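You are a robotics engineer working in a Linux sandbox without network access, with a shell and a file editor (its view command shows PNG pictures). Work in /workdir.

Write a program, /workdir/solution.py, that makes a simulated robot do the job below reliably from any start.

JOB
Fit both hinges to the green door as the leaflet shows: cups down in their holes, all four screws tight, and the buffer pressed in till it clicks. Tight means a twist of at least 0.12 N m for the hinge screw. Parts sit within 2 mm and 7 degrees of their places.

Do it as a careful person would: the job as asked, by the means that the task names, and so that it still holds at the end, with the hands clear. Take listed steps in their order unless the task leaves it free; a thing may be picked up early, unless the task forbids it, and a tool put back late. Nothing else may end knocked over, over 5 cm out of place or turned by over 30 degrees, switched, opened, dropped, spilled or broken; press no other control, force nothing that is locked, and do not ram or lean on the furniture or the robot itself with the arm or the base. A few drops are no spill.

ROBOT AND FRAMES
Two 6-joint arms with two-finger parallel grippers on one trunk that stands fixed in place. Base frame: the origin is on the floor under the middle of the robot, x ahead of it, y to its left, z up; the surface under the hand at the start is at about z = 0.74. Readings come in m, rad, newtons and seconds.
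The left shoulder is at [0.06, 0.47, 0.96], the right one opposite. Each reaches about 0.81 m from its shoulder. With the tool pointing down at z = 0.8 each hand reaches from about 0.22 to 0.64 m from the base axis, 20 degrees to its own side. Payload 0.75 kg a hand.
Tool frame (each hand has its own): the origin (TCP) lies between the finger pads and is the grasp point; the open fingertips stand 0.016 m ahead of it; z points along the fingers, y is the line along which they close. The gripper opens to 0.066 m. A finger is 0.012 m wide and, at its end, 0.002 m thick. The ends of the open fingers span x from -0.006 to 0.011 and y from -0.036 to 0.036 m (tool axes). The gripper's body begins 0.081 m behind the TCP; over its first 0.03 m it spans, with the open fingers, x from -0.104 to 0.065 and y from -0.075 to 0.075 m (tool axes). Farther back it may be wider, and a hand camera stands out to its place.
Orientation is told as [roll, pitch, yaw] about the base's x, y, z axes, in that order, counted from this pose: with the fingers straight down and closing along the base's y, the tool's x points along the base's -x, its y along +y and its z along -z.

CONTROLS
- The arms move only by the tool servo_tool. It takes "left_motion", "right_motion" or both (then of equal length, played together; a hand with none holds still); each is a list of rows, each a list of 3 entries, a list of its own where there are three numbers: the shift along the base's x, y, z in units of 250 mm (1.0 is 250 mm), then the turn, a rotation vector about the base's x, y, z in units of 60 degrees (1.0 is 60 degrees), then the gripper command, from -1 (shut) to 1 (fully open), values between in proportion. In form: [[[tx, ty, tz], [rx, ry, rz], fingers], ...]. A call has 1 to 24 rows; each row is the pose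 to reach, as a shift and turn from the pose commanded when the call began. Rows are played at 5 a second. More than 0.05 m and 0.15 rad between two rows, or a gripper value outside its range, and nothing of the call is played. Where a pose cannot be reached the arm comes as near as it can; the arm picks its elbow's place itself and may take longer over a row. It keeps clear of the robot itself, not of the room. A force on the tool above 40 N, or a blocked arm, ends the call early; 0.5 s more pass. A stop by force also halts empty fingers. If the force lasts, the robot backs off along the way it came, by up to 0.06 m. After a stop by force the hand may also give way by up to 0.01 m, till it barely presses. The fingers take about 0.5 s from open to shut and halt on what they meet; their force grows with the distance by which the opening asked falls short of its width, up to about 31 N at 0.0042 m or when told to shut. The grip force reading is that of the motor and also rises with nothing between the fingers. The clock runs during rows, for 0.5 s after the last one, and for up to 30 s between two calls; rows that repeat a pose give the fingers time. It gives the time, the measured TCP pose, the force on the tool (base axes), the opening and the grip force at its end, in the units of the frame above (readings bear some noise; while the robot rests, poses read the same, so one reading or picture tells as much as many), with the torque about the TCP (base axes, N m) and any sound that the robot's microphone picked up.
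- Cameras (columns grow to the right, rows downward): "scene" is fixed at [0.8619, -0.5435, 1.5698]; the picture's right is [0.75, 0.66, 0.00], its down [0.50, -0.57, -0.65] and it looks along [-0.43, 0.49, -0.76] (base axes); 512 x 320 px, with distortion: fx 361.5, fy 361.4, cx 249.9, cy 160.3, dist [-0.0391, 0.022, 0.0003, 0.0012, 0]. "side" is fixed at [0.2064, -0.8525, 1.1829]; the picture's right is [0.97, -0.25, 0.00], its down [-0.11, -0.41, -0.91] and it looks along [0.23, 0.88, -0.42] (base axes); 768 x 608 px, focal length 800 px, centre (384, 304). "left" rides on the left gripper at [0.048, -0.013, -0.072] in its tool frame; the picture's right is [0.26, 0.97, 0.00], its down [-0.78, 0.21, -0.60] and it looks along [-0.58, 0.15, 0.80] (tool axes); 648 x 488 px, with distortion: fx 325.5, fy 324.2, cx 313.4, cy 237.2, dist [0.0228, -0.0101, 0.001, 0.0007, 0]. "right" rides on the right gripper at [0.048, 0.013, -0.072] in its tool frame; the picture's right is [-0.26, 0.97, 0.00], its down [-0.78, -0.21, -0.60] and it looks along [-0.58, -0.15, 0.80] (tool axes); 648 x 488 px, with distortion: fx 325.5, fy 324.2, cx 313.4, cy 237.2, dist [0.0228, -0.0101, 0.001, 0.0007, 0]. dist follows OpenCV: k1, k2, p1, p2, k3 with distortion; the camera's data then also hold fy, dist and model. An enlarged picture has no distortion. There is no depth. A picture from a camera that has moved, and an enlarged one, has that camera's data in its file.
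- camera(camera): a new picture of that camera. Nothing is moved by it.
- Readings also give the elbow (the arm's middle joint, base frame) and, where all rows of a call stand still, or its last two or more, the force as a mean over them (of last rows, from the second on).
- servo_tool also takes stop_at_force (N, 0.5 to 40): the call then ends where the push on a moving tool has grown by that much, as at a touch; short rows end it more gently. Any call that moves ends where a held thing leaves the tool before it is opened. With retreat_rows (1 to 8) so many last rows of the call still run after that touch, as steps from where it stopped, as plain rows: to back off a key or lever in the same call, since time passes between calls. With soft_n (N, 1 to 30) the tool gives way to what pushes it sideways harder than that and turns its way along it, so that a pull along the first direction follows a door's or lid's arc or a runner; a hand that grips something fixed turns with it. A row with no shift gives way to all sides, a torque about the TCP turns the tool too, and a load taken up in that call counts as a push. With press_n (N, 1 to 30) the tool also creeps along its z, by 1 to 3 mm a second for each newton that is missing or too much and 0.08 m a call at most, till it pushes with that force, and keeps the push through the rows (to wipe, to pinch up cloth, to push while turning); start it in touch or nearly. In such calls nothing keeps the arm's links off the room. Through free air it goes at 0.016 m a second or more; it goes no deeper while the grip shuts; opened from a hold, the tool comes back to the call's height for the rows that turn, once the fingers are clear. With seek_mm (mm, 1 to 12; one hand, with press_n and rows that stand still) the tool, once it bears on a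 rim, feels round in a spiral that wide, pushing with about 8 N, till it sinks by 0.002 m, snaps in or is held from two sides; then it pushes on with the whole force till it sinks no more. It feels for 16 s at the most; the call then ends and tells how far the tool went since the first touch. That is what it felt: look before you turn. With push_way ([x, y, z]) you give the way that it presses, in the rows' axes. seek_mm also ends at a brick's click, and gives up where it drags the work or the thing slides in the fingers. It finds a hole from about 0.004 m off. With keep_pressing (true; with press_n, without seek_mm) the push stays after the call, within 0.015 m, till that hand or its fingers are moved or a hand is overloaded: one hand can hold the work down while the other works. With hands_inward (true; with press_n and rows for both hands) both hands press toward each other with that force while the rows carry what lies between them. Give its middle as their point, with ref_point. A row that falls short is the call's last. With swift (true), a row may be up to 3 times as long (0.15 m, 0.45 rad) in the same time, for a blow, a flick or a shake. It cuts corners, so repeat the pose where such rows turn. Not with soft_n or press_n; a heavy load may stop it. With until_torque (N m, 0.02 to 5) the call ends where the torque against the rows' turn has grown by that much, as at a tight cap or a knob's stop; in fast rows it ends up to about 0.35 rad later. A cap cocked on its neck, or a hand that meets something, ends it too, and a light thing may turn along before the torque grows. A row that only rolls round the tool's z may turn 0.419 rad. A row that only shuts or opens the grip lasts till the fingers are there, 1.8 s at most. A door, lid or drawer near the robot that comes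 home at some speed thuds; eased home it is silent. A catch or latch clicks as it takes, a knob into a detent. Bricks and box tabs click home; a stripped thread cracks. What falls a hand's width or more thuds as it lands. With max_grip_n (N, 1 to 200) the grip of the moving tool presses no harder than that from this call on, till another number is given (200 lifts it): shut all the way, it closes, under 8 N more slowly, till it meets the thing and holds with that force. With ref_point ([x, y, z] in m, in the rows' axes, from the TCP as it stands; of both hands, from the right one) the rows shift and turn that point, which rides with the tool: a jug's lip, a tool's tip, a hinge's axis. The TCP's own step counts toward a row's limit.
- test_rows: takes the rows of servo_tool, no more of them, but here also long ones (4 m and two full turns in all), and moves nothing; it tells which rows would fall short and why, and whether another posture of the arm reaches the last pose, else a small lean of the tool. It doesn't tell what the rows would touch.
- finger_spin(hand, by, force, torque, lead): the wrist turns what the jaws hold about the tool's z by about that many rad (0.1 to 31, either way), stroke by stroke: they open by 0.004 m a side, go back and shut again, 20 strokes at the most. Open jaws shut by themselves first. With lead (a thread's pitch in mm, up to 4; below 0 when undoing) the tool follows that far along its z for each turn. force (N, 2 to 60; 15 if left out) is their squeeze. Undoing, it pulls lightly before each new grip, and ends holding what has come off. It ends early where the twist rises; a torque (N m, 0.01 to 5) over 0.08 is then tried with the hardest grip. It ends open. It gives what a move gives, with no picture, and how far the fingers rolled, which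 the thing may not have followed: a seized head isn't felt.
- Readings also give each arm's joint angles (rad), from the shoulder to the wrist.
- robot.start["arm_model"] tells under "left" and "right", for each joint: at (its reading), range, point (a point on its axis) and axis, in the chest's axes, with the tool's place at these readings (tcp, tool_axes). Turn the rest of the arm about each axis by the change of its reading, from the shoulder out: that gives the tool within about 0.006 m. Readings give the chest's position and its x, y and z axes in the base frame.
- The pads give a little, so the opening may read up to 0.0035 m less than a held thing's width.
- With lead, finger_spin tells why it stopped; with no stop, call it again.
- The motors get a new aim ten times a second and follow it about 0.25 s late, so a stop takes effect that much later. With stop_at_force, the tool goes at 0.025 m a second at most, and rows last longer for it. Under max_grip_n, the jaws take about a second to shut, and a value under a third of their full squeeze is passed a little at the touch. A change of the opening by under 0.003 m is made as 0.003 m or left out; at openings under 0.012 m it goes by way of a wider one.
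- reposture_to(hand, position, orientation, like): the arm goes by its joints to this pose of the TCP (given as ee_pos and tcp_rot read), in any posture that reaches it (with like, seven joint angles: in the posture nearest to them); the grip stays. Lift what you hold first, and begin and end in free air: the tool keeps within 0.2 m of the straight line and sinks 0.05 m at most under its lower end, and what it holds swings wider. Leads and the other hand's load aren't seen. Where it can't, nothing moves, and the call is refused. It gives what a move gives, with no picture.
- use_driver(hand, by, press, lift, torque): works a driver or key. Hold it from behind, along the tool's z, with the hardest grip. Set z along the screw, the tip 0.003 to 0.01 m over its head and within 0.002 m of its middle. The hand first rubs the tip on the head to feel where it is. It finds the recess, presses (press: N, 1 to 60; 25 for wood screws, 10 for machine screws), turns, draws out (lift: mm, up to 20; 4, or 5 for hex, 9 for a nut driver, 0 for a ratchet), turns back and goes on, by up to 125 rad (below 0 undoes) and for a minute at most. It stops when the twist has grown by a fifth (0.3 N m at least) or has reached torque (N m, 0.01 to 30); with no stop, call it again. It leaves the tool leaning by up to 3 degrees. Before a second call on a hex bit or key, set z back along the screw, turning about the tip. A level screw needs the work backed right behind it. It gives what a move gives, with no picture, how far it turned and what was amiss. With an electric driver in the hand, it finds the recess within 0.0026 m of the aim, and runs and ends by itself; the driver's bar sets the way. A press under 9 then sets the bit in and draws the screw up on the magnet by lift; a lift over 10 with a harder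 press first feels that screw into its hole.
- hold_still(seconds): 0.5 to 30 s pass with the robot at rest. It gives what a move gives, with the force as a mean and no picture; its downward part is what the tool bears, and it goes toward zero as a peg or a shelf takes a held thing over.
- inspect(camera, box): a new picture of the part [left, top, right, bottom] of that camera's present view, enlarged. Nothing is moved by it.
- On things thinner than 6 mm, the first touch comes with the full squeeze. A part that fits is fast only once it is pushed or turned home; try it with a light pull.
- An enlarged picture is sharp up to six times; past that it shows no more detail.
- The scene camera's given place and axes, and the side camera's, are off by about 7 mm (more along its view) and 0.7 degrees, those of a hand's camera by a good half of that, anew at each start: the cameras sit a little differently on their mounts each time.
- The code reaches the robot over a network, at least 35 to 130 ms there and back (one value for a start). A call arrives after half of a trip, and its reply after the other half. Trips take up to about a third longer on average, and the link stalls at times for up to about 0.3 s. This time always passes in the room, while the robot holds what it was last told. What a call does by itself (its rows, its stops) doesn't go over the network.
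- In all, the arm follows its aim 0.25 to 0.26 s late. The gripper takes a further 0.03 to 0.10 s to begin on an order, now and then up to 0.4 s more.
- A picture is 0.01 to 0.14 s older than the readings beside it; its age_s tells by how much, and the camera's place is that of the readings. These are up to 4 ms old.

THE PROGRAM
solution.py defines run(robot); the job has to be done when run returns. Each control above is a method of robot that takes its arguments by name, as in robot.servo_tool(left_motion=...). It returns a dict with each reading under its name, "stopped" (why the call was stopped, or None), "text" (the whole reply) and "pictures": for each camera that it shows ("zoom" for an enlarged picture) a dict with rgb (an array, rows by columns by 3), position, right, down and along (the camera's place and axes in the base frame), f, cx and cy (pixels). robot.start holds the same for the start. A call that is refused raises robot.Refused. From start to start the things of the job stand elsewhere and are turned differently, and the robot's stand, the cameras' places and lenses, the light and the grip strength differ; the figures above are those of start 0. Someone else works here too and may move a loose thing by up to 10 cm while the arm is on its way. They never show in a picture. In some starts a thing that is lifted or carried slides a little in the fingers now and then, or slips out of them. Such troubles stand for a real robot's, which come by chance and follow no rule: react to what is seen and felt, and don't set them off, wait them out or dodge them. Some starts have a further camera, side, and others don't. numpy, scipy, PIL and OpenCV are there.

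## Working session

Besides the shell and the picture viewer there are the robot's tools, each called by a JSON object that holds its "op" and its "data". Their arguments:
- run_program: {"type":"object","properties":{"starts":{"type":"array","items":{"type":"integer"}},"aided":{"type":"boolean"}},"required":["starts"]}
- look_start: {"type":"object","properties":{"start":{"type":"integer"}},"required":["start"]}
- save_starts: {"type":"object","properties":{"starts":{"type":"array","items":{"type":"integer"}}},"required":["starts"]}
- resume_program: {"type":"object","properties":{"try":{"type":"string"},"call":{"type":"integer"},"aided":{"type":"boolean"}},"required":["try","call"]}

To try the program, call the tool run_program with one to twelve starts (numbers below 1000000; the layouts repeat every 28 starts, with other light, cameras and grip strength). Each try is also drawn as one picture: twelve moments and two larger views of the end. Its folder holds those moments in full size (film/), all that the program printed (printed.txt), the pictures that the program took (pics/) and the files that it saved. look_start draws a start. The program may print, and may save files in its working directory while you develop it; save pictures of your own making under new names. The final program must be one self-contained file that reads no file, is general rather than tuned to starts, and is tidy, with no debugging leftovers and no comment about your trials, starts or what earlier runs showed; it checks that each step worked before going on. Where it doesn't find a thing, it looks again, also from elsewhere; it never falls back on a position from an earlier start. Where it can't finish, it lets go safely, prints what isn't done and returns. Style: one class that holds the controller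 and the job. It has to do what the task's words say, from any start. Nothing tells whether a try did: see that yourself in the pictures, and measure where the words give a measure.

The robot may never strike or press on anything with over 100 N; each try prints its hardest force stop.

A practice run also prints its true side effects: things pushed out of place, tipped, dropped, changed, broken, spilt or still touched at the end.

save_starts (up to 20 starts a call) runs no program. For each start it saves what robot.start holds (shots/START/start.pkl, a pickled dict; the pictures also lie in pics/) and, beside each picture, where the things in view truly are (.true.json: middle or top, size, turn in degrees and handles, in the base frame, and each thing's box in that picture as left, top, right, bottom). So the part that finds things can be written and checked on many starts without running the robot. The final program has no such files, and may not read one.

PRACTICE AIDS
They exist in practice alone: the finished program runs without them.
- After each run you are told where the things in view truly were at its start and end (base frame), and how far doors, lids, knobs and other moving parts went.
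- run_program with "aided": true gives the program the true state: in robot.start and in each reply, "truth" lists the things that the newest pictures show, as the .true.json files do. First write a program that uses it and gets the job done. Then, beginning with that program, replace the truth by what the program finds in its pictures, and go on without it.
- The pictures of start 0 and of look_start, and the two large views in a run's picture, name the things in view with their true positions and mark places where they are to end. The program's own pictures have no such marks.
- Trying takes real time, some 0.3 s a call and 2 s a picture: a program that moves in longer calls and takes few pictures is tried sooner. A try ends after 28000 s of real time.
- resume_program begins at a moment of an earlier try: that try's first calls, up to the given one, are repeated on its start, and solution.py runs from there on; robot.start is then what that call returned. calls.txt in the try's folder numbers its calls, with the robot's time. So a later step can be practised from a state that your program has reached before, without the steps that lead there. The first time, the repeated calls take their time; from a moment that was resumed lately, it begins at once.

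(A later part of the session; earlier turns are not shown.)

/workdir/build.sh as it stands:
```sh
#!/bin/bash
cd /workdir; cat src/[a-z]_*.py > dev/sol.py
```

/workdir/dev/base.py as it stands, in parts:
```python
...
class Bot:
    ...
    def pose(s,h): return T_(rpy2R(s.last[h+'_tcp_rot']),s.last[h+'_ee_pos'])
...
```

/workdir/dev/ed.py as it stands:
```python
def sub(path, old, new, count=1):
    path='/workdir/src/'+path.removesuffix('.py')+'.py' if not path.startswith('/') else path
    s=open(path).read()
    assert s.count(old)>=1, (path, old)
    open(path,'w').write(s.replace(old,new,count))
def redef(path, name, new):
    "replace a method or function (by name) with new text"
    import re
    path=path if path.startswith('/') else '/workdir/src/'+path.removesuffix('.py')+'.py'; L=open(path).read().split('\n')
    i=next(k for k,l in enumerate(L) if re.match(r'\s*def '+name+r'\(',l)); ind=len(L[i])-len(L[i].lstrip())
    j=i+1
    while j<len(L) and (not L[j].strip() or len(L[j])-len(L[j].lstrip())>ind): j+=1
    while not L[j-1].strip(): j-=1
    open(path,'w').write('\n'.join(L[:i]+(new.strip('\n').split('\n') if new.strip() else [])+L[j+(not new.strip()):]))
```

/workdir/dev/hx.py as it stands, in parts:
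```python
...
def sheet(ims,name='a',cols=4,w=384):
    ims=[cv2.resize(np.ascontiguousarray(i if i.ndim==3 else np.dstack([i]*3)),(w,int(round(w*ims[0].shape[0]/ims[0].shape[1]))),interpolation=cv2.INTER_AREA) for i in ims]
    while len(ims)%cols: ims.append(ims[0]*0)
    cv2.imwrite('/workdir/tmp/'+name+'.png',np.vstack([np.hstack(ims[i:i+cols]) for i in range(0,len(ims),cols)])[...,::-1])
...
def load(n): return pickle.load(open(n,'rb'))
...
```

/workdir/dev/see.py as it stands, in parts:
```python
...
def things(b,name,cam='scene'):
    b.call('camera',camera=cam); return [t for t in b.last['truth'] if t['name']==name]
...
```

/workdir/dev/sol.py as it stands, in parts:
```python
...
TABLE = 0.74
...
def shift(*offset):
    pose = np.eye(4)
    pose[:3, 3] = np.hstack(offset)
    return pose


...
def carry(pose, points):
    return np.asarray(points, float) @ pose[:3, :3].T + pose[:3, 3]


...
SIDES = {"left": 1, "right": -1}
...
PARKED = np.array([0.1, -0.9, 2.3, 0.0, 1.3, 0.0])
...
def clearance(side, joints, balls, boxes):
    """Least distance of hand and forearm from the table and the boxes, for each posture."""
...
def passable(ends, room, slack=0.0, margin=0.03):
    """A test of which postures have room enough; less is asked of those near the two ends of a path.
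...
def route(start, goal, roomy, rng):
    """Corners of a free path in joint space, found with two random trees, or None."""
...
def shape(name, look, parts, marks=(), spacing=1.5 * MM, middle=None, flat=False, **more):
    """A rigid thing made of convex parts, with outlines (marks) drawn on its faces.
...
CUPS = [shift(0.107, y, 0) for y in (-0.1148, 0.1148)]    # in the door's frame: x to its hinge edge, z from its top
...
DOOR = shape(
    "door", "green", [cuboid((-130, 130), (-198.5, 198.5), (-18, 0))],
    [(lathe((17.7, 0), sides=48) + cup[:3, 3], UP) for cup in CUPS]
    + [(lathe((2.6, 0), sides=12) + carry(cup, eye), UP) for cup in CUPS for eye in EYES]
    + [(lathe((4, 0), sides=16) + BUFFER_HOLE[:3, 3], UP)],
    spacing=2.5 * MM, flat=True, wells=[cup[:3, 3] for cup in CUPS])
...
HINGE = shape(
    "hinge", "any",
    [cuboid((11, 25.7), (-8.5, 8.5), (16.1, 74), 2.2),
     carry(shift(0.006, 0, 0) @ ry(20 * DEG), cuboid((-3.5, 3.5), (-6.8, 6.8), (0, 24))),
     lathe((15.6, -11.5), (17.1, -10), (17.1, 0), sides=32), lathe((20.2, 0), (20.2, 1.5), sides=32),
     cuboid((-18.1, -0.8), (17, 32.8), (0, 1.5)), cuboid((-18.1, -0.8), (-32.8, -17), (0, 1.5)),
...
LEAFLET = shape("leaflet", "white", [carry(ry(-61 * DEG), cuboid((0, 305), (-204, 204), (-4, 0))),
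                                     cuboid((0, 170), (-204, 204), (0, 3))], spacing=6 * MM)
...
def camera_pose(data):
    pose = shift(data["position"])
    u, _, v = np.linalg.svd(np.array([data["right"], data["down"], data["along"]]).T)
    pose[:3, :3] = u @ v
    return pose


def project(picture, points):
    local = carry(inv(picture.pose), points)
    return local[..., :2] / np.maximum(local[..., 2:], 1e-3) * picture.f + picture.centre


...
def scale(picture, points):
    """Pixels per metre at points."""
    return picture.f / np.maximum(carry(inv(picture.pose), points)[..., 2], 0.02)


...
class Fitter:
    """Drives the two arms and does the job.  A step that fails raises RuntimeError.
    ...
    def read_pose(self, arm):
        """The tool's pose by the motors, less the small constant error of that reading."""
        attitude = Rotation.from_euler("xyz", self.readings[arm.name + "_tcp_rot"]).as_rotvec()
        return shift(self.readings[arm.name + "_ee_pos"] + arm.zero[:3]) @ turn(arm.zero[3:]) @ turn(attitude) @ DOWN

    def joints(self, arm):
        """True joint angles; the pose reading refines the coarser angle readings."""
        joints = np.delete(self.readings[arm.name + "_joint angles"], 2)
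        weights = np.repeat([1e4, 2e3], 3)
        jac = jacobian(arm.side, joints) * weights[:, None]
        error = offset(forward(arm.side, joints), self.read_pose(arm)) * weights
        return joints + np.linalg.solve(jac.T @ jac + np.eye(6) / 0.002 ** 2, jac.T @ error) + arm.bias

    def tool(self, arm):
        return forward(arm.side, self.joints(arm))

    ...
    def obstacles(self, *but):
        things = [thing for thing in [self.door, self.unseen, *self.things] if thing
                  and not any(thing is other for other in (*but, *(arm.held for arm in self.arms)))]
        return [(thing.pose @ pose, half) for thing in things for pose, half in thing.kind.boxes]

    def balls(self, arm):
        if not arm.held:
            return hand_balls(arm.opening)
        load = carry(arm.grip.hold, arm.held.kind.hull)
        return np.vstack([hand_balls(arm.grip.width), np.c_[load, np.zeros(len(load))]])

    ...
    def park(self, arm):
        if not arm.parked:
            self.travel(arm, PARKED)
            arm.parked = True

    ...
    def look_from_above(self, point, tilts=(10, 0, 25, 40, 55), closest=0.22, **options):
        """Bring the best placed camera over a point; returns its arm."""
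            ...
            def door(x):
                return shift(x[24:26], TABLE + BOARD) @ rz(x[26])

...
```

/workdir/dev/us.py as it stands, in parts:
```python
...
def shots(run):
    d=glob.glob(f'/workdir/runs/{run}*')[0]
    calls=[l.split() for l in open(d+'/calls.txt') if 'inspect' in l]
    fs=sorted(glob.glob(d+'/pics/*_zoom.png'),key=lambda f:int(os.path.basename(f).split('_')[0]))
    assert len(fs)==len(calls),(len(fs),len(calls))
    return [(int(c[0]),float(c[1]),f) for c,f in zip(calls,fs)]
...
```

```bash
cd /workdir && cat > solution.py <<'EOF'
import sys; sys.path.insert(0,'/workdir/dev')
from sol import *
def run(robot):
    robot.start['pictures']={n:robot.camera(camera=n)['pictures'][n] for n in SIDES}
    F=Fitter(robot); a=F.arms[0]; a.opening=0; a.command=F.read_pose(a); a.jolted=True; F.arms[1].parked=True
    F.door=Record(kind=DOOR,pose=shift(.505,0,.758),lost=False)
    F.things=[Record(kind=HINGE,pose=F.door.pose@CUPS[0]),Record(kind=LEAFLET,pose=shift(.74,.046,TABLE))]
    q=F.joints(a); T=F.tool(a); print(q)
    for g in HINGE.grips[:110:3]:
        P=T@inv(g.tool); P=shift(0,0,.758-carry(P,HINGE.corners)[:,2].min())@P
        F.things[2:]=[Record(kind=HINGE,pose=P)]
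        room=lambda j: clearance(1,j,F.balls(a),F.obstacles())
        if route(q,PARKED,passable(np.array([q,PARKED]),room),F.rng) is None: print('deadlock grip found'); break
    c=F.call
    def call(*x,**k):
        r=c(*x,**k); print(x,r['t'],r['left_joint angles'],r['left_ee_pos'],r['stopped'],'out of reach' in r['text']); return r
    F.call=call
    F.look_from_above(np.array([.51,-.03,.77]),but=F.things[2]); F.park(a); print('parked',F.joints(a))
EOF
```

```text
(no output)
```

{"op": "resume_program", "data": {"try": "075_start1060", "call": 200, "aided": true}}

```text
start 1060: the program ran to its end; ended at 643 s after 7 calls; force stops 0; side effects: none; picture: runs/077_start1060/film.png
truly, at the start (base frame, m): concealed hinge middle [0.682, 0.311, 0.783], turned 100.0 degrees; concealed hinge middle [0.38, 0.41, 0.762], turned -2.0 degrees; hinge screw middle [0.392, -0.414, 0.744], turned -137.0 degrees; hinge screw middle [0.546, -0.449, 0.744], turned -136.0 degrees; hinge screw middle [0.573, -0.229, 0.744], turned -149.0 degrees; hinge screw middle [0.333, -0.17, 0.744], turned 149.0 degrees; door buffer middle [0.354, -0.393, 0.748], turned 47.0 degrees; screw block middle [0.445, -0.3, 0.749], turned -90.0 degrees; wall unit door middle [0.505, 0.0, 0.749], turned -90.0 degrees; electric cross screwdriver middle [0.69, -0.25, 0.899], turned -90.0 degrees; cross screwdriver middle [0.692, -0.333, 0.841], turned -90.0 degrees; way bar (green end pushed in: it drives in; red: o middle [0.686, -0.25, 0.848], slid to 0.005 (shut -0.005, open 0.005); electric cross screwdriver shaft middle [0.691, -0.25, 0.795], turned to -0.0 degrees (shut 0.0, open 360.0); hinge block middle [0.513, 0.346, 0.749], turned -96.0 degrees;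 tool block middle [0.692, -0.292, 0.775], turned -90.0 degrees
truly, at the end (base frame, m): concealed hinge middle [0.615, -0.115, 0.789], turned -90.0 degrees; concealed hinge middle [0.513, -0.068, 0.781], turned -138.0 degrees; hinge screw middle [0.392, -0.414, 0.744], turned -137.0 degrees; hinge screw middle [0.546, -0.449, 0.744], turned -136.0 degrees; hinge screw middle [0.573, -0.229, 0.744], turned -149.0 degrees; hinge screw middle [0.333, -0.17, 0.744], turned 149.0 degrees; door buffer middle [0.354, -0.393, 0.748], turned 47.0 degrees; screw block middle [0.445, -0.3, 0.749], turned -90.0 degrees; hinge block middle [0.513, 0.346, 0.749], turned -96.0 degrees
truly, parts that move: way bar (green end pushed in: it drives in; red: o slides from -5 (shut) to 5 (open) mm: 5 at the start, 5 to 5 on the way, 5 at the end; electric cross screwdriver shaft turns from 0 (shut) to 360 (open) degrees: -0 at the start, -0 to -0 on the way, -0 at the end
[ 0.78777477  0.61593267  1.58136612  1.70711257 -0.00715645  1.30215058]
deadlock grip found
('servo_tool',) 633.0 [0.777, 0.667, 0.0, 1.215, 0.328, 0.579, 2.393] [0.495, -0.0077, 0.9172] None False
('reposture_to',) 633.9 [0.777, 0.674, 0.0, 1.218, 0.321, 0.576, 2.396] [0.4953, -0.0066, 0.9116] None False
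('servo_tool',) 635.7 [0.777, 0.675, 0.0, 1.22, 0.311, 0.581, 2.405] [0.4949, -0.0051, 0.9089] None False
('servo_tool',) 641.1 [0.168, -0.742, 0.0, 2.19, 0.035, 1.223, 0.243] [0.2852, 0.4253, 1.0798] None False
('servo_tool',) 642.6 [0.106, -0.897, 0.0, 2.293, -0.002, 1.3, 0.007] [0.243, 0.4508, 1.0656] None False
parked [ 1.06163861e-01 -8.98698365e-01  2.29418728e+00 -1.78865074e-03
  1.29925812e+00  8.64117651e-03]
```

```bash
cd /workdir && cp versions/v4.py solution.py; cat dev/us.py
```

```text
"contact sheet of an unaided run's pictures between two robot times: us.py RUN T0 T1 [RUN T0 T1 ...]"
import sys,re; sys.path.insert(0,'/workdir/dev')
from hx import *
def shots(run):
    d=glob.glob(f'/workdir/runs/{run}*')[0]
    calls=[l.split() for l in open(d+'/calls.txt') if 'inspect' in l]
    fs=sorted(glob.glob(d+'/pics/*_zoom.png'),key=lambda f:int(os.path.basename(f).split('_')[0]))
    assert len(fs)==len(calls),(len(fs),len(calls))
    return [(int(c[0]),float(c[1]),f) for c,f in zip(calls,fs)]
if __name__=='__main__':
    ims=[]; A=sys.argv[1:]
    for run,a,b in zip(A[::3],A[1::3],A[2::3]):
        for n,t,f in shots(run):
            if float(a)<=t<=float(b):
                im=cv2.imread(f)[...,::-1].copy(); p=np.array(json.load(open(f[:-3]+'json'))['position'])
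                im=cv2.resize(im,(320,240)); cv2.putText(im,'%d %.0fs'%(n,t),(4,16),0,.55,(255,255,0),2); cv2.putText(im,'%d %d %d'%tuple(p*1e3),(4,234),0,.5,(0,255,255),2); ims.append(im)
    sheet(ims[:24],cols=6,w=240); print(len(ims))
```

```bash
cd /workdir; python dev/us.py 075_start1061 1330 1500 075_start1077 770 850
```

```text
29
```

View /workdir/tmp/a.png

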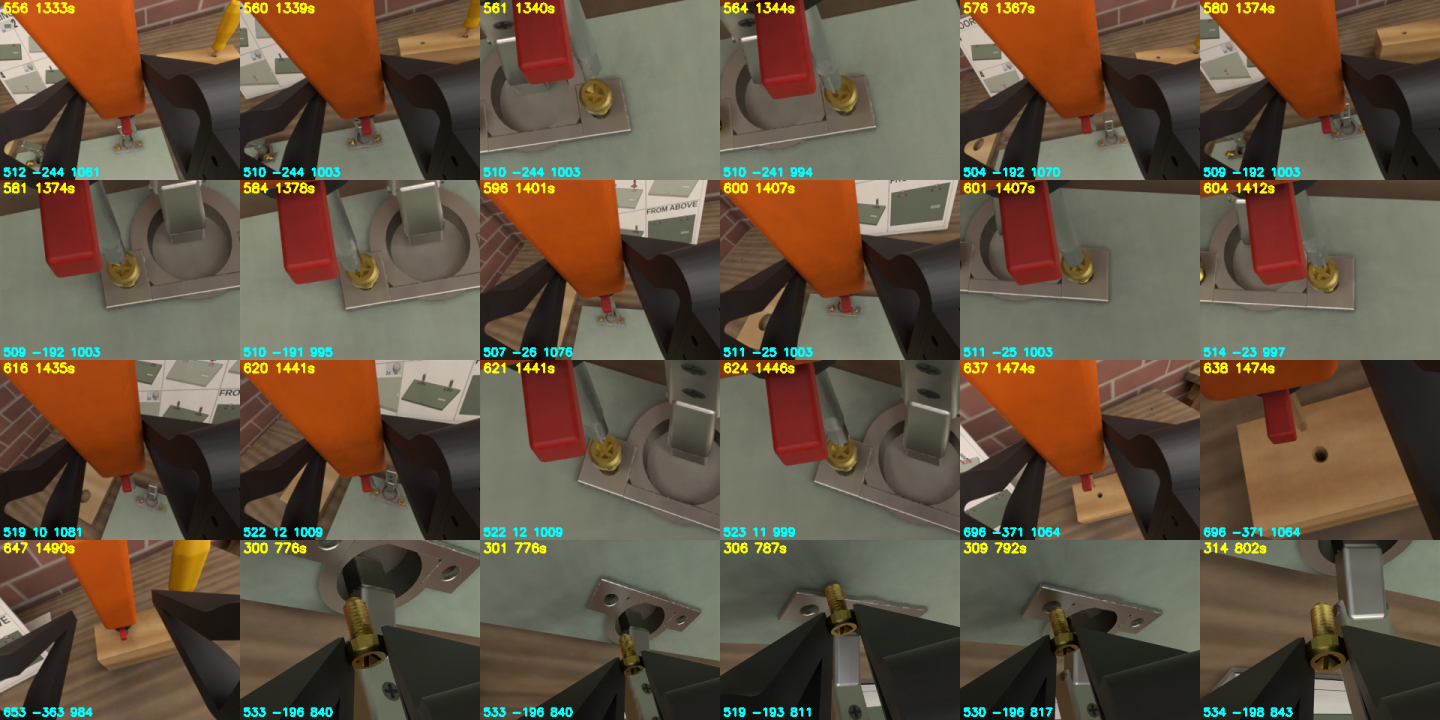

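```bash
cd /workdir && cat > dev/crop.py <<'EOF'
"crop.py RUN T0 x y z [size]: crops round a world point from an unaided run's pictures after T0"
from us import *
run,t0,*pt=sys.argv[1:]; size=float(pt[3]) if len(pt)>3 else .12; pt=np.array(pt[:3],float); ims=[]
for n,t,f in shots(run):
    if t<float(t0): continue
    J=json.load(open(f[:-3]+'json')); p=Record(rgb=cv2.imread(f)[...,::-1].copy(),f=J['f'],centre=np.array([J['cx'],J['cy']]),pose=camera_pose(J))
    u=project(p,pt); h,w=p.rgb.shape[:2]; r=size/2*scale(p,pt)
    if carry(inv(p.pose),pt)[2]<.03 or not(0<u[0]<w and 0<u[1]<h): continue
    M=np.array([[150/r,0,150-u[0]*150/r],[0,150/r,150-u[1]*150/r]]); im=cv2.warpAffine(p.rgb,M,(300,300),flags=cv2.INTER_CUBIC)
    cv2.putText(im,'%d %.0fs'%(n,t),(4,16),0,.55,(255,255,0),2); ims.append(im)
print(len(ims)); sheet(ims[-10:],cols=5,w=300)
EOF
cd dev && python crop.py 075_start1061 1397 .62 -.226 .765 .16; cp ../tmp/a.png ../tmp/b.png; python - <<'EOF'
import cv2,numpy as np
a=cv2.imread('/workdir/tmp/b.png'); f=cv2.imread('/workdir/runs/075_start1061/film.png'); print(f.shape)
f=f[600:]; f=cv2.resize(f,(a.shape[1],int(f.shape[0]*a.shape[1]/f.shape[1])))
cv2.imwrite('/workdir/tmp/a.png',np.vstack([a,f]))
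EOF
```

```text
8
(1000, 1280, 3)
```

View /workdir/tmp/a.png

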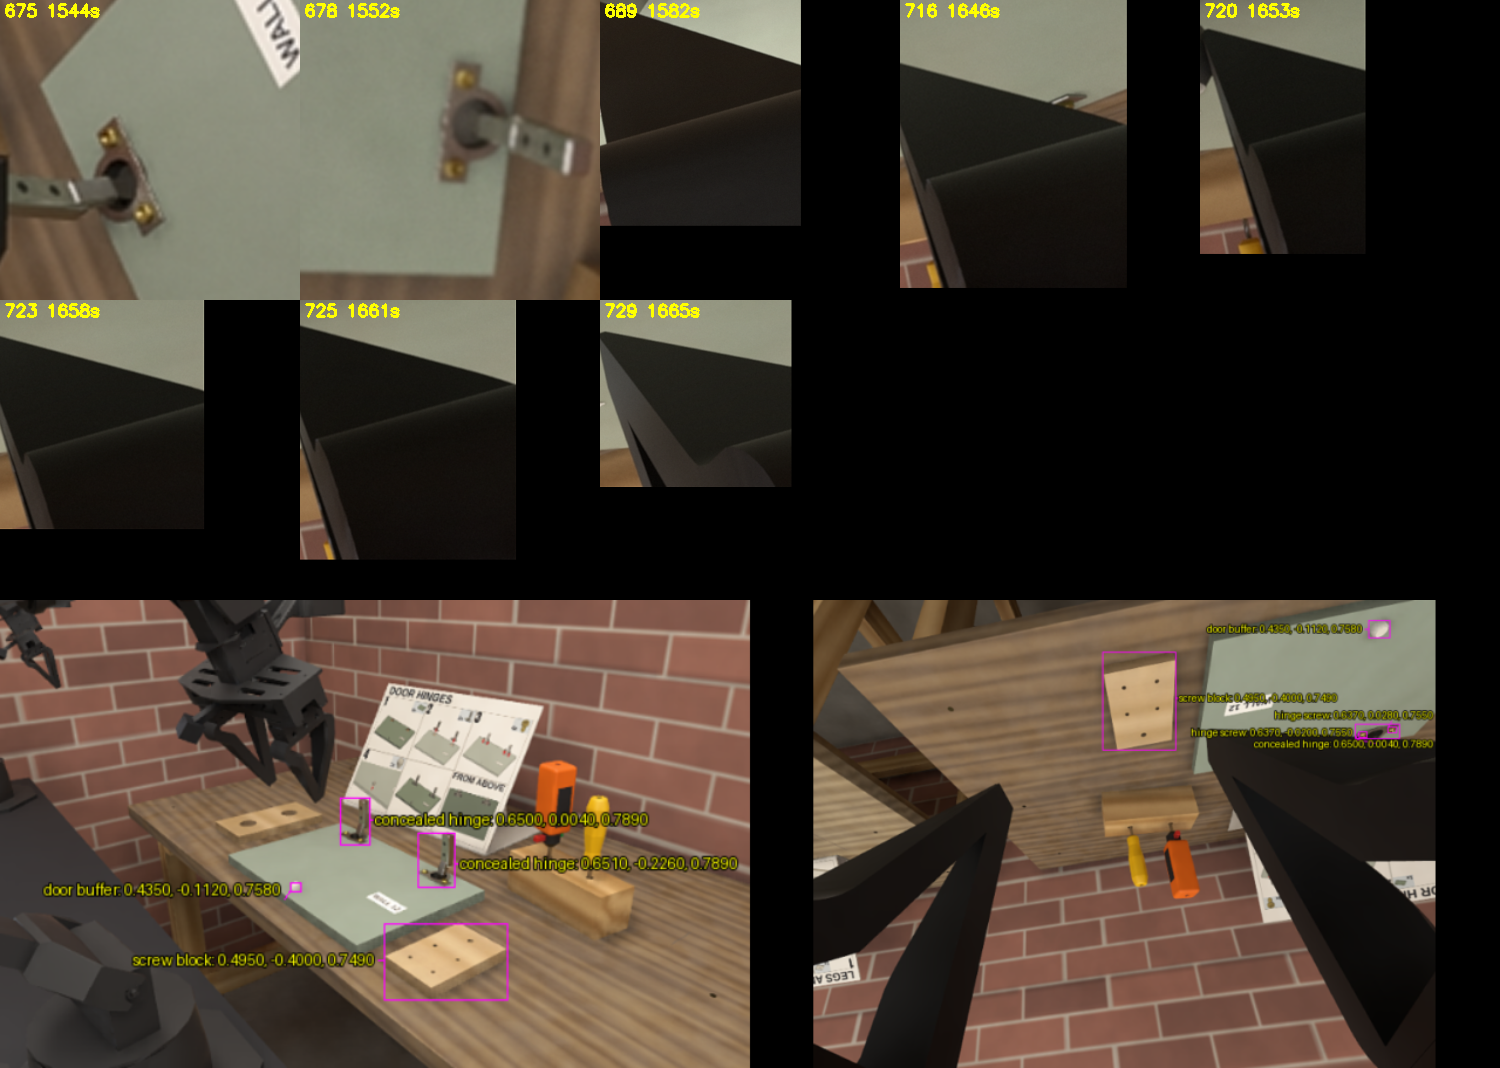

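```bash
cd /workdir; ./build.sh; sed -n 1,32p dev/sol.py; grep -n "#" dev/sol.py | grep -iE "start|run|trial|tried|earlier|layout|debug|todo" ; grep -nE "open\(|pickle|imread|imwrite|truth|import " dev/sol.py; grep -n "print(" dev/sol.py; python - <<'EOF'
import ast,re
S=open('/workdir/dev/sol.py').read(); T=ast.parse(S)
names=[n.name for n in ast.walk(T) if isinstance(n,ast.FunctionDef)]+[t.id for n in T.body if isinstance(n,ast.Assign) for x in n.targets for t in ast.walk(x) if isinstance(t,ast.Name)]
print('unused:',[n for n in names if len(re.findall(r'\b'+n+r'\b',S))<2], 'classes:',[n.name for n in T.body if isinstance(n,ast.ClassDef)])
EOF
```

```text
"""Fit two concealed hinges, their four screws and a buffer to the green door.

The hand cameras find everything by matching shapes, and the door serves as the target on
which both arms are calibrated.  Whatever one grip cannot bring to its place is laid down on
the door and taken again, by either arm.  Screws are stood in their pilot holes with the
fingers and run in with the electric driver, which starts when it is pushed.

Poses are 4 x 4 matrices in the base frame, lengths are in metres, shapes are drawn in mm.
"""
from collections import Counter
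from contextlib import suppress
from types import SimpleNamespace as Record

import cv2
import numpy as np
from numpy.linalg import inv, norm
from scipy.ndimage import distance_transform_edt, minimum_filter1d
from scipy.optimize import least_squares
from scipy.spatial import ConvexHull
from scipy.spatial.transform import Rotation

MM, DEG = 1e-3, np.pi / 180
UP, LEVEL = np.array([0.0, 0.0, 1.0]), np.array([1.0, 1.0, 0.0])
TABLE = 0.74


# ---------------------------------------------------------------------------------- geometry

def shift(*offset):
    pose = np.eye(4)
    pose[:3, 3] = np.hstack(offset)
    return pose
2481:        with suppress(RuntimeError):                      # the hardest push may end in a stop by force
2512:        with suppress(RuntimeError):                      # where the shaft binds, it slides down once it is let go
10:from collections import Counter
11:from contextlib import suppress
12:from types import SimpleNamespace as Record
14:import cv2
15:import numpy as np
16:from numpy.linalg import inv, norm
17:from scipy.ndimage import distance_transform_edt, minimum_filter1d
18:from scipy.optimize import least_squares
19:from scipy.spatial import ConvexHull
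20:from scipy.spatial.transform import Rotation
2577:            print("  trouble:", trouble)
2592:            print(f"{self.readings['t']:.0f} s: {description}")
2606:        print("Not done: " + ", ".join(undone) if undone else "The hinges, their screws and the buffer are fitted.")
unused: ['__init__'] classes: ['Fitter']
```

```bash
cd /workdir && python - <<'EOF'
import sys; sys.path.insert(0,'/workdir/dev')
from ed import sub
sub('g_job','except (RuntimeError, ValueError) as trouble:','except (RuntimeError, ValueError, LookupError, cv2.error) as trouble:')
EOF
./build.sh && cp dev/sol.py solution.py && cp dev/sol.py versions/v5.py && awk 'length>120' solution.py; python -c "import solution" && diff versions/v4.py versions/v5.py | grep -c '^[<>]'
```

```text
26
```

{"op": "run_program", "data": {"starts": [1088,1064,1065,1066,1067,1068,1069,1071,1072,1073,1074,1075]}}

```text
start 1088: the program ran to its end; ended at 1731 s after 641 calls; force stops 0; side effects: none; picture: runs/078_start1088/film.png
truly, at the start (base frame, m): concealed hinge middle [0.682, 0.311, 0.783], turned 100.0 degrees; concealed hinge middle [0.38, 0.411, 0.762], turned -2.0 degrees; hinge screw middle [0.392, -0.414, 0.744], turned -137.0 degrees; hinge screw middle [0.546, -0.449, 0.744], turned -136.0 degrees; hinge screw middle [0.573, -0.228, 0.744], turned -149.0 degrees; hinge screw middle [0.333, -0.17, 0.744], turned 149.0 degrees; door buffer middle [0.354, -0.393, 0.748], turned 47.0 degrees; screw block middle [0.445, -0.3, 0.749], turned -90.0 degrees; electric cross screwdriver middle [0.69, -0.249, 0.899], turned -90.0 degrees; cross screwdriver middle [0.692, -0.333, 0.841], turned -90.0 degrees; way bar (green end pushed in: it drives in; red: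 o middle [0.686, -0.249, 0.848], slid to 0.005 (shut -0.005, open 0.005); wall unit door middle [0.505, 0.0, 0.749], turned -90.0 degrees; electric cross screwdriver shaft middle [0.691, -0.249, 0.795], turned to -0.0 degrees (shut 0.0, open 360.0); tool block middle [0.692, -0.292, 0.775], turned -90.0 degrees
truly, at the end (base frame, m): concealed hinge middle [0.618, -0.113, 0.789], turned -91.0 degrees; concealed hinge middle [0.616, 0.117, 0.789], turned -91.0 degrees; hinge screw middle [0.605, -0.09, 0.755], turned 81.0 degrees; hinge screw middle [0.603, 0.14, 0.755], turned 38.0 degrees; hinge screw middle [0.604, 0.092, 0.755], turned 48.0 degrees; hinge screw middle [0.606, -0.138, 0.755], turned 103.0 degrees; door buffer middle [0.402, 0.0, 0.758], turned -79.0 degrees; screw block middle [0.445, -0.3, 0.749], turned -90.0 degrees; hinge block middle [0.513, 0.346, 0.749], turned -96.0 degrees
truly, parts that move: way bar (green end pushed in: it drives in; red: o slides from -5 (shut) to 5 (open) mm: 5 at the start, 5 to 5 on the way, 5 at the end; electric cross screwdriver shaft turns from 0 (shut) to 360 (open) degrees: -0 at the start, -7995.3 to 1.7 on the way, -7995.3 at the end
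0 s: find the parts and the tools
352 s: fit hinge 1
498 s: fit hinge 2
  trouble: the cup does not find its hole
740 s: fit hinge 2
813 s: set screw 3
950 s: set screw 1
1035 s: set screw 4
1185 s: set screw 2
1261 s: tighten screw 1
1337 s: tighten screw 2
1373 s: tighten screw 3
1496 s: tighten screw 4
1539 s: put the driver back
1620 s: set the buffer
1682 s: press the buffer in
The hinges, their screws and the buffer are fitted.

start 1064: the simulator could not run this start; take another

start 1065: the simulator could not run this start; take another

start 1066: the program ran to its end; ended at 2099 s after 781 calls; force stops 0; side effects: none; picture: runs/078_start1066/film.png
truly, at the start (base frame, m): concealed hinge middle [0.453, 0.541, 0.783], turned -102.0 degrees; concealed hinge middle [0.668, 0.38, 0.783], turned 52.0 degrees; hinge screw middle [0.357, -0.119, 0.744], turned 70.0 degrees; hinge screw middle [0.35, 0.055, 0.744], turned -74.0 degrees; hinge screw middle [0.418, -0.283, 0.744], turned -140.0 degrees; hinge screw middle [0.351, -0.198, 0.744], turned 66.0 degrees; door buffer middle [0.465, -0.297, 0.748], turned -140.0 degrees; wall unit door middle [0.505, 0.1, 0.749], turned -90.0 degrees; screw block middle [0.445, -0.2, 0.749], turned -90.0 degrees; hinge block middle [0.515, 0.41, 0.749], turned -90.0 degrees; electric cross screwdriver middle [0.625, -0.215, 0.899], turned -95.0 degrees; way bar (green end pushed in: it drives in; red: o middle [0.62, -0.214, 0.848], slid to 0.005 (shut -0.005, open 0.005); cross screwdriver middle [0.618, -0.298, 0.841], turned -95.0 degrees; electric cross screwdriver shaft middle [0.626, -0.215, 0.795], turned to -0.0 degrees (shut 0.0, open 360.0); tool block middle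 [0.622, -0.257, 0.775], turned -95.0 degrees
truly, at the end (base frame, m): concealed hinge middle [0.604, 0.201, 0.789], turned -94.0 degrees; concealed hinge middle [0.584, -0.028, 0.789], turned -95.0 degrees; hinge screw middle [0.57, -0.051, 0.755], turned 86.0 degrees; hinge screw middle [0.589, 0.178, 0.755], turned 52.0 degrees; hinge screw middle [0.574, -0.003, 0.755], turned 104.0 degrees; hinge screw middle [0.593, 0.226, 0.755], turned 8.0 degrees; door buffer middle [0.379, 0.104, 0.758], turned -47.0 degrees; hinge block middle [0.515, 0.41, 0.749], turned -90.0 degrees
truly, parts that move: way bar (green end pushed in: it drives in; red: o slides from -5 (shut) to 5 (open) mm: 5 at the start, 5 to 5 on the way, 5 at the end; electric cross screwdriver shaft turns from 0 (shut) to 360 (open) degrees: -0 at the start, -7917.5 to 0.5 on the way, -7917.5 at the end
0 s: find the parts and the tools
286 s: draw the door within reach
  trouble: the screw left the fingers
385 s: draw the door within reach
454 s: fit hinge 1
591 s: fit hinge 2
  trouble: the hinge left the fingers
767 s: fit hinge 2
  trouble: the hinge left the fingers
823 s: fit hinge 2
947 s: set screw 3
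1025 s: set screw 1
  trouble: the screw does not find its hole
1142 s: set screw 1
1211 s: set screw 4
1354 s: set screw 2
  trouble: the screw left the fingers
1387 s: set screw 2
1530 s: tighten screw 1
1610 s: tighten screw 2
1650 s: tighten screw 3
1747 s: tighten screw 4
1785 s: put the driver back
1875 s: shift the door back
1929 s: set the buffer
2050 s: press the buffer in
The hinges, their screws and the buffer are fitted.

start 1067: the program ran to its end; ended at 2009 s after 725 calls; force stops 0; side effects: none; picture: runs/078_start1067/film.png
truly, at the start (base frame, m): concealed hinge middle [0.485, 0.599, 0.762], turned 18.0 degrees; concealed hinge middle [0.584, 0.366, 0.783], turned -81.0 degrees; hinge screw middle [0.291, -0.088, 0.744], turned 142.0 degrees; hinge screw middle [0.278, -0.212, 0.744], turned 109.0 degrees; hinge screw middle [0.497, -0.183, 0.744], turned 178.0 degrees; hinge screw middle [0.321, -0.274, 0.744], turned 49.0 degrees; door buffer middle [0.297, -0.141, 0.748], turned 28.0 degrees; hinge block middle [0.447, 0.451, 0.749], turned -96.0 degrees; wall unit door middle [0.455, 0.1, 0.749], turned -90.0 degrees; screw block middle [0.395, -0.2, 0.749], turned -90.0 degrees; electric cross screwdriver middle [0.606, -0.193, 0.899], turned -98.0 degrees; way bar (green end pushed in: it drives in; red: o middle [0.601, -0.193, 0.848], slid to 0.005 (shut -0.005, open 0.005); cross screwdriver middle [0.596, -0.276, 0.841], turned -98.0 degrees; electric cross screwdriver shaft middle [0.607, -0.193, 0.795], turned to -0.0 degrees (shut 0.0, open 360.0); tool block middle [0.601, -0.235, 0.775], turned -98.0 degrees; leaflet middle [0.807, 0.095, 0.873], turned -94.0 degrees
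truly, at the end (base frame, m): concealed hinge middle [0.563, 0.22, 0.789], turned -87.0 degrees; concealed hinge middle [0.571, -0.01, 0.789], turned -88.0 degrees; hinge screw middle [0.559, -0.034, 0.755], turned 108.0 degrees; hinge screw middle [0.55, 0.243, 0.755], turned -153.0 degrees; hinge screw middle [0.551, 0.195, 0.755], turned 94.0 degrees; hinge screw middle [0.557, 0.013, 0.755], turned 30.0 degrees; door buffer middle [0.351, 0.098, 0.758], turned -127.0 degrees; hinge block middle [0.447, 0.451, 0.749], turned -96.0 degrees; screw block middle [0.395, -0.2, 0.749], turned -90.0 degrees; cross screwdriver middle [0.595, -0.277, 0.841], turned -97.0 degrees
truly, parts that move: way bar (green end pushed in: it drives in; red: o slides from -5 (shut) to 5 (open) mm: 5 at the start, 5 to 5 on the way, 5 at the end; electric cross screwdriver shaft turns from 0 (shut) to 360 (open) degrees: -0 at the start, -7992.4 to 0.3 on the way, -7992.3 at the end
0 s: find the parts and the tools
513 s: fit hinge 1
665 s: fit hinge 2
818 s: set screw 3
971 s: set screw 1
1051 s: set screw 4
  trouble: the screw does not find its hole
1273 s: set screw 4
1356 s: set screw 2
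1501 s: tighten screw 1
1583 s: tighten screw 2
1617 s: tighten screw 3
1716 s: tighten screw 4
1755 s: put the driver back
1836 s: set the buffer
1960 s: press the buffer in
The hinges, their screws and the buffer are fitted.

start 1068: the simulator could not run this start; take another

start 1069: the program ran to its end; ended at 1988 s after 700 calls; force stops 0; side effects: none; picture: runs/078_start1069/film.png
truly, at the start (base frame, m): concealed hinge middle [0.508, 0.454, 0.763], turned 71.0 degrees; concealed hinge middle [0.381, 0.328, 0.763], turned 11.0 degrees; hinge screw middle [0.451, -0.231, 0.744], turned -168.0 degrees; hinge screw middle [0.347, -0.382, 0.744], turned 106.0 degrees; hinge screw middle [0.487, -0.376, 0.744], turned -34.0 degrees; hinge screw middle [0.395, -0.377, 0.744], turned 86.0 degrees; door buffer middle [0.559, -0.264, 0.748], turned -180.0 degrees; screw block middle [0.445, -0.3, 0.749], turned -90.0 degrees; electric cross screwdriver middle [0.647, -0.311, 0.899], turned -73.0 degrees; way bar (green end pushed in: it drives in; red: o middle [0.642, -0.312, 0.848], slid to 0.005 (shut -0.005, open 0.005); wall unit door middle [0.505, 0.0, 0.749], turned -90.0 degrees; electric cross screwdriver shaft middle [0.647, -0.311, 0.795], turned to -0.0 degrees (shut 0.0, open 360.0); cross screwdriver middle [0.672, -0.391, 0.841], turned -73.0 degrees; tool block middle [0.66, -0.351, 0.775], turned -73.0 degrees
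truly, at the end (base frame, m): concealed hinge middle [0.62, 0.114, 0.789], turned -92.0 degrees; concealed hinge middle [0.618, -0.115, 0.789], turned -91.0 degrees; hinge screw middle [0.607, 0.09, 0.755], turned -1.0 degrees; hinge screw middle [0.605, -0.092, 0.755], turned 165.0 degrees; hinge screw middle [0.605, -0.14, 0.755], turned 98.0 degrees; door buffer middle [0.403, 0.001, 0.758], turned -172.0 degrees; screw block middle [0.445, -0.3, 0.749], turned -90.0 degrees; hinge block middle [0.512, 0.319, 0.749], turned -70.0 degrees
truly, parts that move: way bar (green end pushed in: it drives in; red: o slides from -5 (shut) to 5 (open) mm: 5 at the start, 5 to 5 on the way, 5 at the end; electric cross screwdriver shaft turns from 0 (shut) to 360 (open) degrees: -0 at the start, -7890.9 to 0.4 on the way, -7890.4 at the end
0 s: find the parts and the tools
314 s: fit hinge 1
  trouble: the hinge left the fingers
415 s: fit hinge 1
562 s: fit hinge 2
  trouble: the hinge left the fingers
611 s: fit hinge 2
803 s: set screw 3
944 s: set screw 1
1039 s: set screw 4
1194 s: set screw 2
  trouble: the screw left the fingers
1237 s: set screw 2
1315 s: tighten screw 1
1452 s: tighten screw 2
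1487 s: tighten screw 3
  trouble: the driver left the fingers
1549 s: tighten screw 3
1641 s: tighten screw 4
1679 s: put the driver back
1765 s: set the buffer
1941 s: press the buffer in
The hinges, their screws and the buffer are fitted.

start 1071: the simulator could not run this start; take another

start 1072: the simulator could not run this start; take another

start 1073: the program ran to its end; ended at 1690 s after 595 calls; force stops 0; side effects: none; picture: runs/078_start1073/film.png
truly, at the start (base frame, m): concealed hinge middle [0.367, 0.286, 0.783], turned 100.0 degrees; concealed hinge middle [0.511, 0.436, 0.783], turned 157.0 degrees; hinge screw middle [0.469, -0.432, 0.744], turned 95.0 degrees; hinge screw middle [0.401, -0.437, 0.744], turned -177.0 degrees; hinge screw middle [0.335, -0.115, 0.744], turned 168.0 degrees; hinge screw middle [0.513, -0.386, 0.744], turned -55.0 degrees; door buffer middle [0.421, -0.222, 0.748], turned 171.0 degrees; screw block middle [0.445, -0.3, 0.749], turned -90.0 degrees; electric cross screwdriver middle [0.675, -0.316, 0.899], turned -84.0 degrees; way bar (green end pushed in: it drives in; red: o middle [0.67, -0.317, 0.848], slid to 0.005 (shut -0.005, open 0.005); cross screwdriver middle [0.684, -0.399, 0.841], turned -84.0 degrees; electric cross screwdriver shaft middle [0.676, -0.316, 0.795], turned to -0.0 degrees (shut 0.0, open 360.0); wall unit door middle [0.505, 0.0, 0.749], turned -90.0 degrees; tool block middle [0.68, -0.358, 0.775], turned -84.0 degrees
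truly, at the end (base frame, m): concealed hinge middle [0.616, -0.116, 0.789], turned -90.0 degrees; concealed hinge middle [0.616, 0.114, 0.789], turned -90.0 degrees; hinge screw middle [0.604, 0.138, 0.755], turned 36.0 degrees; hinge screw middle [0.603, -0.092, 0.755], turned 34.0 degrees; hinge screw middle [0.604, 0.09, 0.755], turned -94.0 degrees; hinge screw middle [0.603, -0.14, 0.755], turned 71.0 degrees; door buffer middle [0.401, -0.001, 0.758], turned -63.0 degrees; screw block middle [0.445, -0.3, 0.749], turned -90.0 degrees; hinge block middle [0.515, 0.31, 0.749], turned -90.0 degrees
truly, parts that move: way bar (green end pushed in: it drives in; red: o slides from -5 (shut) to 5 (open) mm: 5 at the start, 5 to 5 on the way, 5 at the end; electric cross screwdriver shaft turns from 0 (shut) to 360 (open) degrees: -0 at the start, -7814.5 to -0 on the way, -7814.2 at the end
0 s: find the parts and the tools
332 s: fit hinge 1
483 s: fit hinge 2
585 s: set screw 3
751 s: set screw 1
840 s: set screw 4
1016 s: set screw 2
1102 s: tighten screw 1
1196 s: tighten screw 2
1234 s: tighten screw 3
1354 s: tighten screw 4
1390 s: put the driver back
1479 s: set the buffer
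  trouble: the door is not where it was
1584 s: find the door
1600 s: set the buffer
1643 s: press the buffer in
The hinges, their screws and the buffer are fitted.

start 1074: the program ran to its end; ended at 1763 s after 650 calls; force stops 0; side effects: none; picture: runs/078_start1074/film.png
truly, at the start (base frame, m): concealed hinge middle [0.634, 0.4, 0.783], turned -157.0 degrees; concealed hinge middle [0.451, 0.332, 0.786], turned 4.0 degrees; hinge screw middle [0.342, -0.129, 0.744], turned 168.0 degrees; hinge screw middle [0.322, -0.281, 0.744], turned 125.0 degrees; hinge screw middle [0.36, -0.315, 0.744], turned -168.0 degrees; hinge screw middle [0.422, -0.262, 0.744], turned 104.0 degrees; door buffer middle [0.388, -0.134, 0.748], turned 157.0 degrees; electric cross screwdriver middle [0.54, -0.197, 0.899], turned -97.0 degrees; way bar (green end pushed in: it drives in; red: o middle [0.535, -0.197, 0.848], slid to 0.005 (shut -0.005, open 0.005); screw block middle [0.395, -0.2, 0.749], turned -90.0 degrees; cross screwdriver middle [0.531, -0.281, 0.841], turned -97.0 degrees; electric cross screwdriver shaft middle [0.541, -0.197, 0.795], turned to -0.0 degrees (shut 0.0, open 360.0); wall unit door middle [0.455, 0.1, 0.749], turned -90.0 degrees; tool block middle [0.536, -0.24, 0.775], turned -97.0 degrees; hinge block middle [0.465, 0.41, 0.749], turned -90.0 degrees
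truly, at the end (base frame, m): concealed hinge middle [0.567, 0.215, 0.789], turned -88.0 degrees; concealed hinge middle [0.567, -0.015, 0.789], turned -90.0 degrees; hinge screw middle [0.554, 0.191, 0.755], turned 69.0 degrees; hinge screw middle [0.554, 0.239, 0.755], turned -18.0 degrees; hinge screw middle [0.555, 0.009, 0.755], turned 2.0 degrees; hinge screw middle [0.555, -0.039, 0.755], turned 119.0 degrees; door buffer middle [0.352, 0.099, 0.758], turned 36.0 degrees; cross screwdriver middle [0.529, -0.281, 0.841], turned -96.0 degrees; hinge block middle [0.465, 0.411, 0.749], turned -90.0 degrees; electric cross screwdriver middle [0.541, -0.201, 0.899], turned -115.0 degrees; screw block middle [0.395, -0.2, 0.749], turned -90.0 degrees; way bar (green end pushed in: it drives in; red: o middle [0.535, -0.197, 0.849], slid to 0.005 (shut -0.005, open 0.005)
truly, parts that move: way bar (green end pushed in: it drives in; red: o slides from -5 (shut) to 5 (open) mm: 5 at the start, 5 to 5 on the way, 5 at the end; electric cross screwdriver shaft turns from 0 (shut) to 360 (open) degrees: -0 at the start, -7983.4 to -0 on the way, -7983.4 at the end
0 s: find the parts and the tools
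294 s: fit hinge 1
474 s: fit hinge 2
575 s: set screw 3
729 s: set screw 1
816 s: set screw 4
969 s: set screw 2
  trouble: the screw does not find its hole
1174 s: set screw 2
1235 s: tighten screw 1
1326 s: tighten screw 2
1362 s: tighten screw 3
1466 s: tighten screw 4
1504 s: put the driver back
1585 s: set the buffer
1717 s: press the buffer in
The hinges, their screws and the buffer are fitted.

start 1075: the program ran to its end; ended at 2244 s after 798 calls; force stops 1, the hardest at 62 N; side effects: none; picture: runs/078_start1075/film.png
truly, at the start (base frame, m): concealed hinge middle [0.38, 0.458, 0.762], turned 98.0 degrees; concealed hinge middle [0.679, 0.295, 0.783], turned 138.0 degrees; hinge screw middle [0.379, -0.405, 0.744], turned -116.0 degrees; hinge screw middle [0.347, -0.276, 0.744], turned 87.0 degrees; hinge screw middle [0.351, -0.228, 0.744], turned 63.0 degrees; hinge screw middle [0.38, -0.221, 0.744], turned 114.0 degrees; door buffer middle [0.448, -0.37, 0.748], turned 59.0 degrees; screw block middle [0.445, -0.3, 0.749], turned -90.0 degrees; cross screwdriver middle [0.615, -0.392, 0.841], turned -121.0 degrees; electric cross screwdriver middle [0.657, -0.319, 0.899], turned -121.0 degrees; way bar (green end pushed in: it drives in; red: o middle [0.653, -0.317, 0.848], slid to 0.005 (shut -0.005, open 0.005); tool block middle [0.636, -0.357, 0.775], turned -121.0 degrees; electric cross screwdriver shaft middle [0.657, -0.32, 0.795], turned to -0.0 degrees (shut 0.0, open 360.0); wall unit door middle [0.505, 0.0, 0.749], turned -90.0 degrees; hinge block middle [0.504, 0.351, 0.749], turned -95.0 degrees
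truly, at the end (base frame, m): concealed hinge middle [0.629, 0.113, 0.789], turned -92.0 degrees; concealed hinge middle [0.624, -0.117, 0.789], turned -91.0 degrees; hinge screw middle [0.612, -0.093, 0.755], turned 77.0 degrees; hinge screw middle [0.617, 0.137, 0.755], turned 44.0 degrees; hinge screw middle [0.61, -0.141, 0.755], turned 97.0 degrees; hinge screw middle [0.616, 0.089, 0.755], turned 44.0 degrees; door buffer middle [0.411, 0.003, 0.758], turned -102.0 degrees; screw block middle [0.448, -0.298, 0.749], turned -91.0 degrees; hinge block middle [0.504, 0.351, 0.749], turned -95.0 degrees; cross screwdriver middle [0.614, -0.392, 0.841], turned -120.0 degrees
truly, parts that move: way bar (green end pushed in: it drives in; red: o slides from -5 (shut) to 5 (open) mm: 5 at the start, 5 to 5 on the way, 5 at the end; electric cross screwdriver shaft turns from 0 (shut) to 360 (open) degrees: -0 at the start, -7827.5 to 0.4 on the way, -7827.1 at the end
0 s: find the parts and the tools
333 s: fit hinge 1
  trouble: the hinge left the fingers
370 s: fit hinge 1
  trouble: no grip brings the hinge to its place
417 s: fit hinge 1
  trouble: no grip brings the hinge to its place
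449 s: fit hinge 1
  trouble: the hinge left the fingers
665 s: fit hinge 1
747 s: fit hinge 2
885 s: set screw 3
1030 s: set screw 1
1168 s: set screw 4
1321 s: set screw 2
  trouble: the screw left the fingers
1372 s: set screw 2
  trouble: the hole is not where it was
1463 s: find the door
  trouble: the right arm was stopped: stopped in row 5 (right hand): the force on the tool passed its limit at 62 N (the readings are from after the stop); the commanded pose is now the measured one
1468 s: find the door
1485 s: set screw 2
  trouble: no grip brings the screw to its place
1526 s: set screw 2
  trouble: the screw does not find its hole
1719 s: set screw 2
1778 s: tighten screw 1
1857 s: tighten screw 2
1894 s: tighten screw 3
2001 s: tighten screw 4
2039 s: put the driver back
2128 s: set the buffer
2202 s: press the buffer in
The hinges, their screws and the buffer are fitted.
```

```bash
cd /workdir; ls runs | grep 078; for s in 1064 1065 1068 1071 1072; do ls runs/078_start$s 2>/dev/null | head -5; done; free -m; dmesg 2>/dev/null | tail -5; cat /sys/fs/cgroup/memory.max /sys/fs/cgroup/memory.peak /sys/fs/cgroup/memory.events 2>/dev/null; awk '$2>1430 && $2<1490' runs/078_start1075/calls.txt | tr '\n' ';'; python dev/us.py 078_start1075 1420 1530
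```

```text
078_start1064
078_start1065
078_start1066
078_start1067
078_start1068
078_start1069
078_start1071
078_start1072
078_start1073
078_start1074
078_start1075
078_start1088
pics
printed.txt
solution.py
pics
printed.txt
solution.py
pics
printed.txt
solution.py
pics
printed.txt
solution.py
pics
printed.txt
solution.py
               total        used        free      shared  buff/cache   available
Mem:            3984         410        3411          13         436        3574
Swap:              0           0           0
457 1433.1 s servo_tool;458 1433.4 s inspect;459 1438.0 s servo_tool;460 1440.4 s servo_tool;461 1440.8 s inspect;462 1445.6 s servo_tool;463 1445.9 s inspect;464 1449.6 s servo_tool;465 1449.9 s inspect;466 1454.4 s servo_tool;467 1459.2 s servo_tool;468 1459.5 s inspect;469 1463.3 s servo_tool;470 1466.5 s servo_tool;471 1468.1 s servo_tool;472 1475.0 s servo_tool;473 1477.4 s servo_tool;474 1478.5 s reposture_to;475 1484.2 s servo_tool;476 1485.4 s servo_tool;477 1485.7 s inspect;10
```

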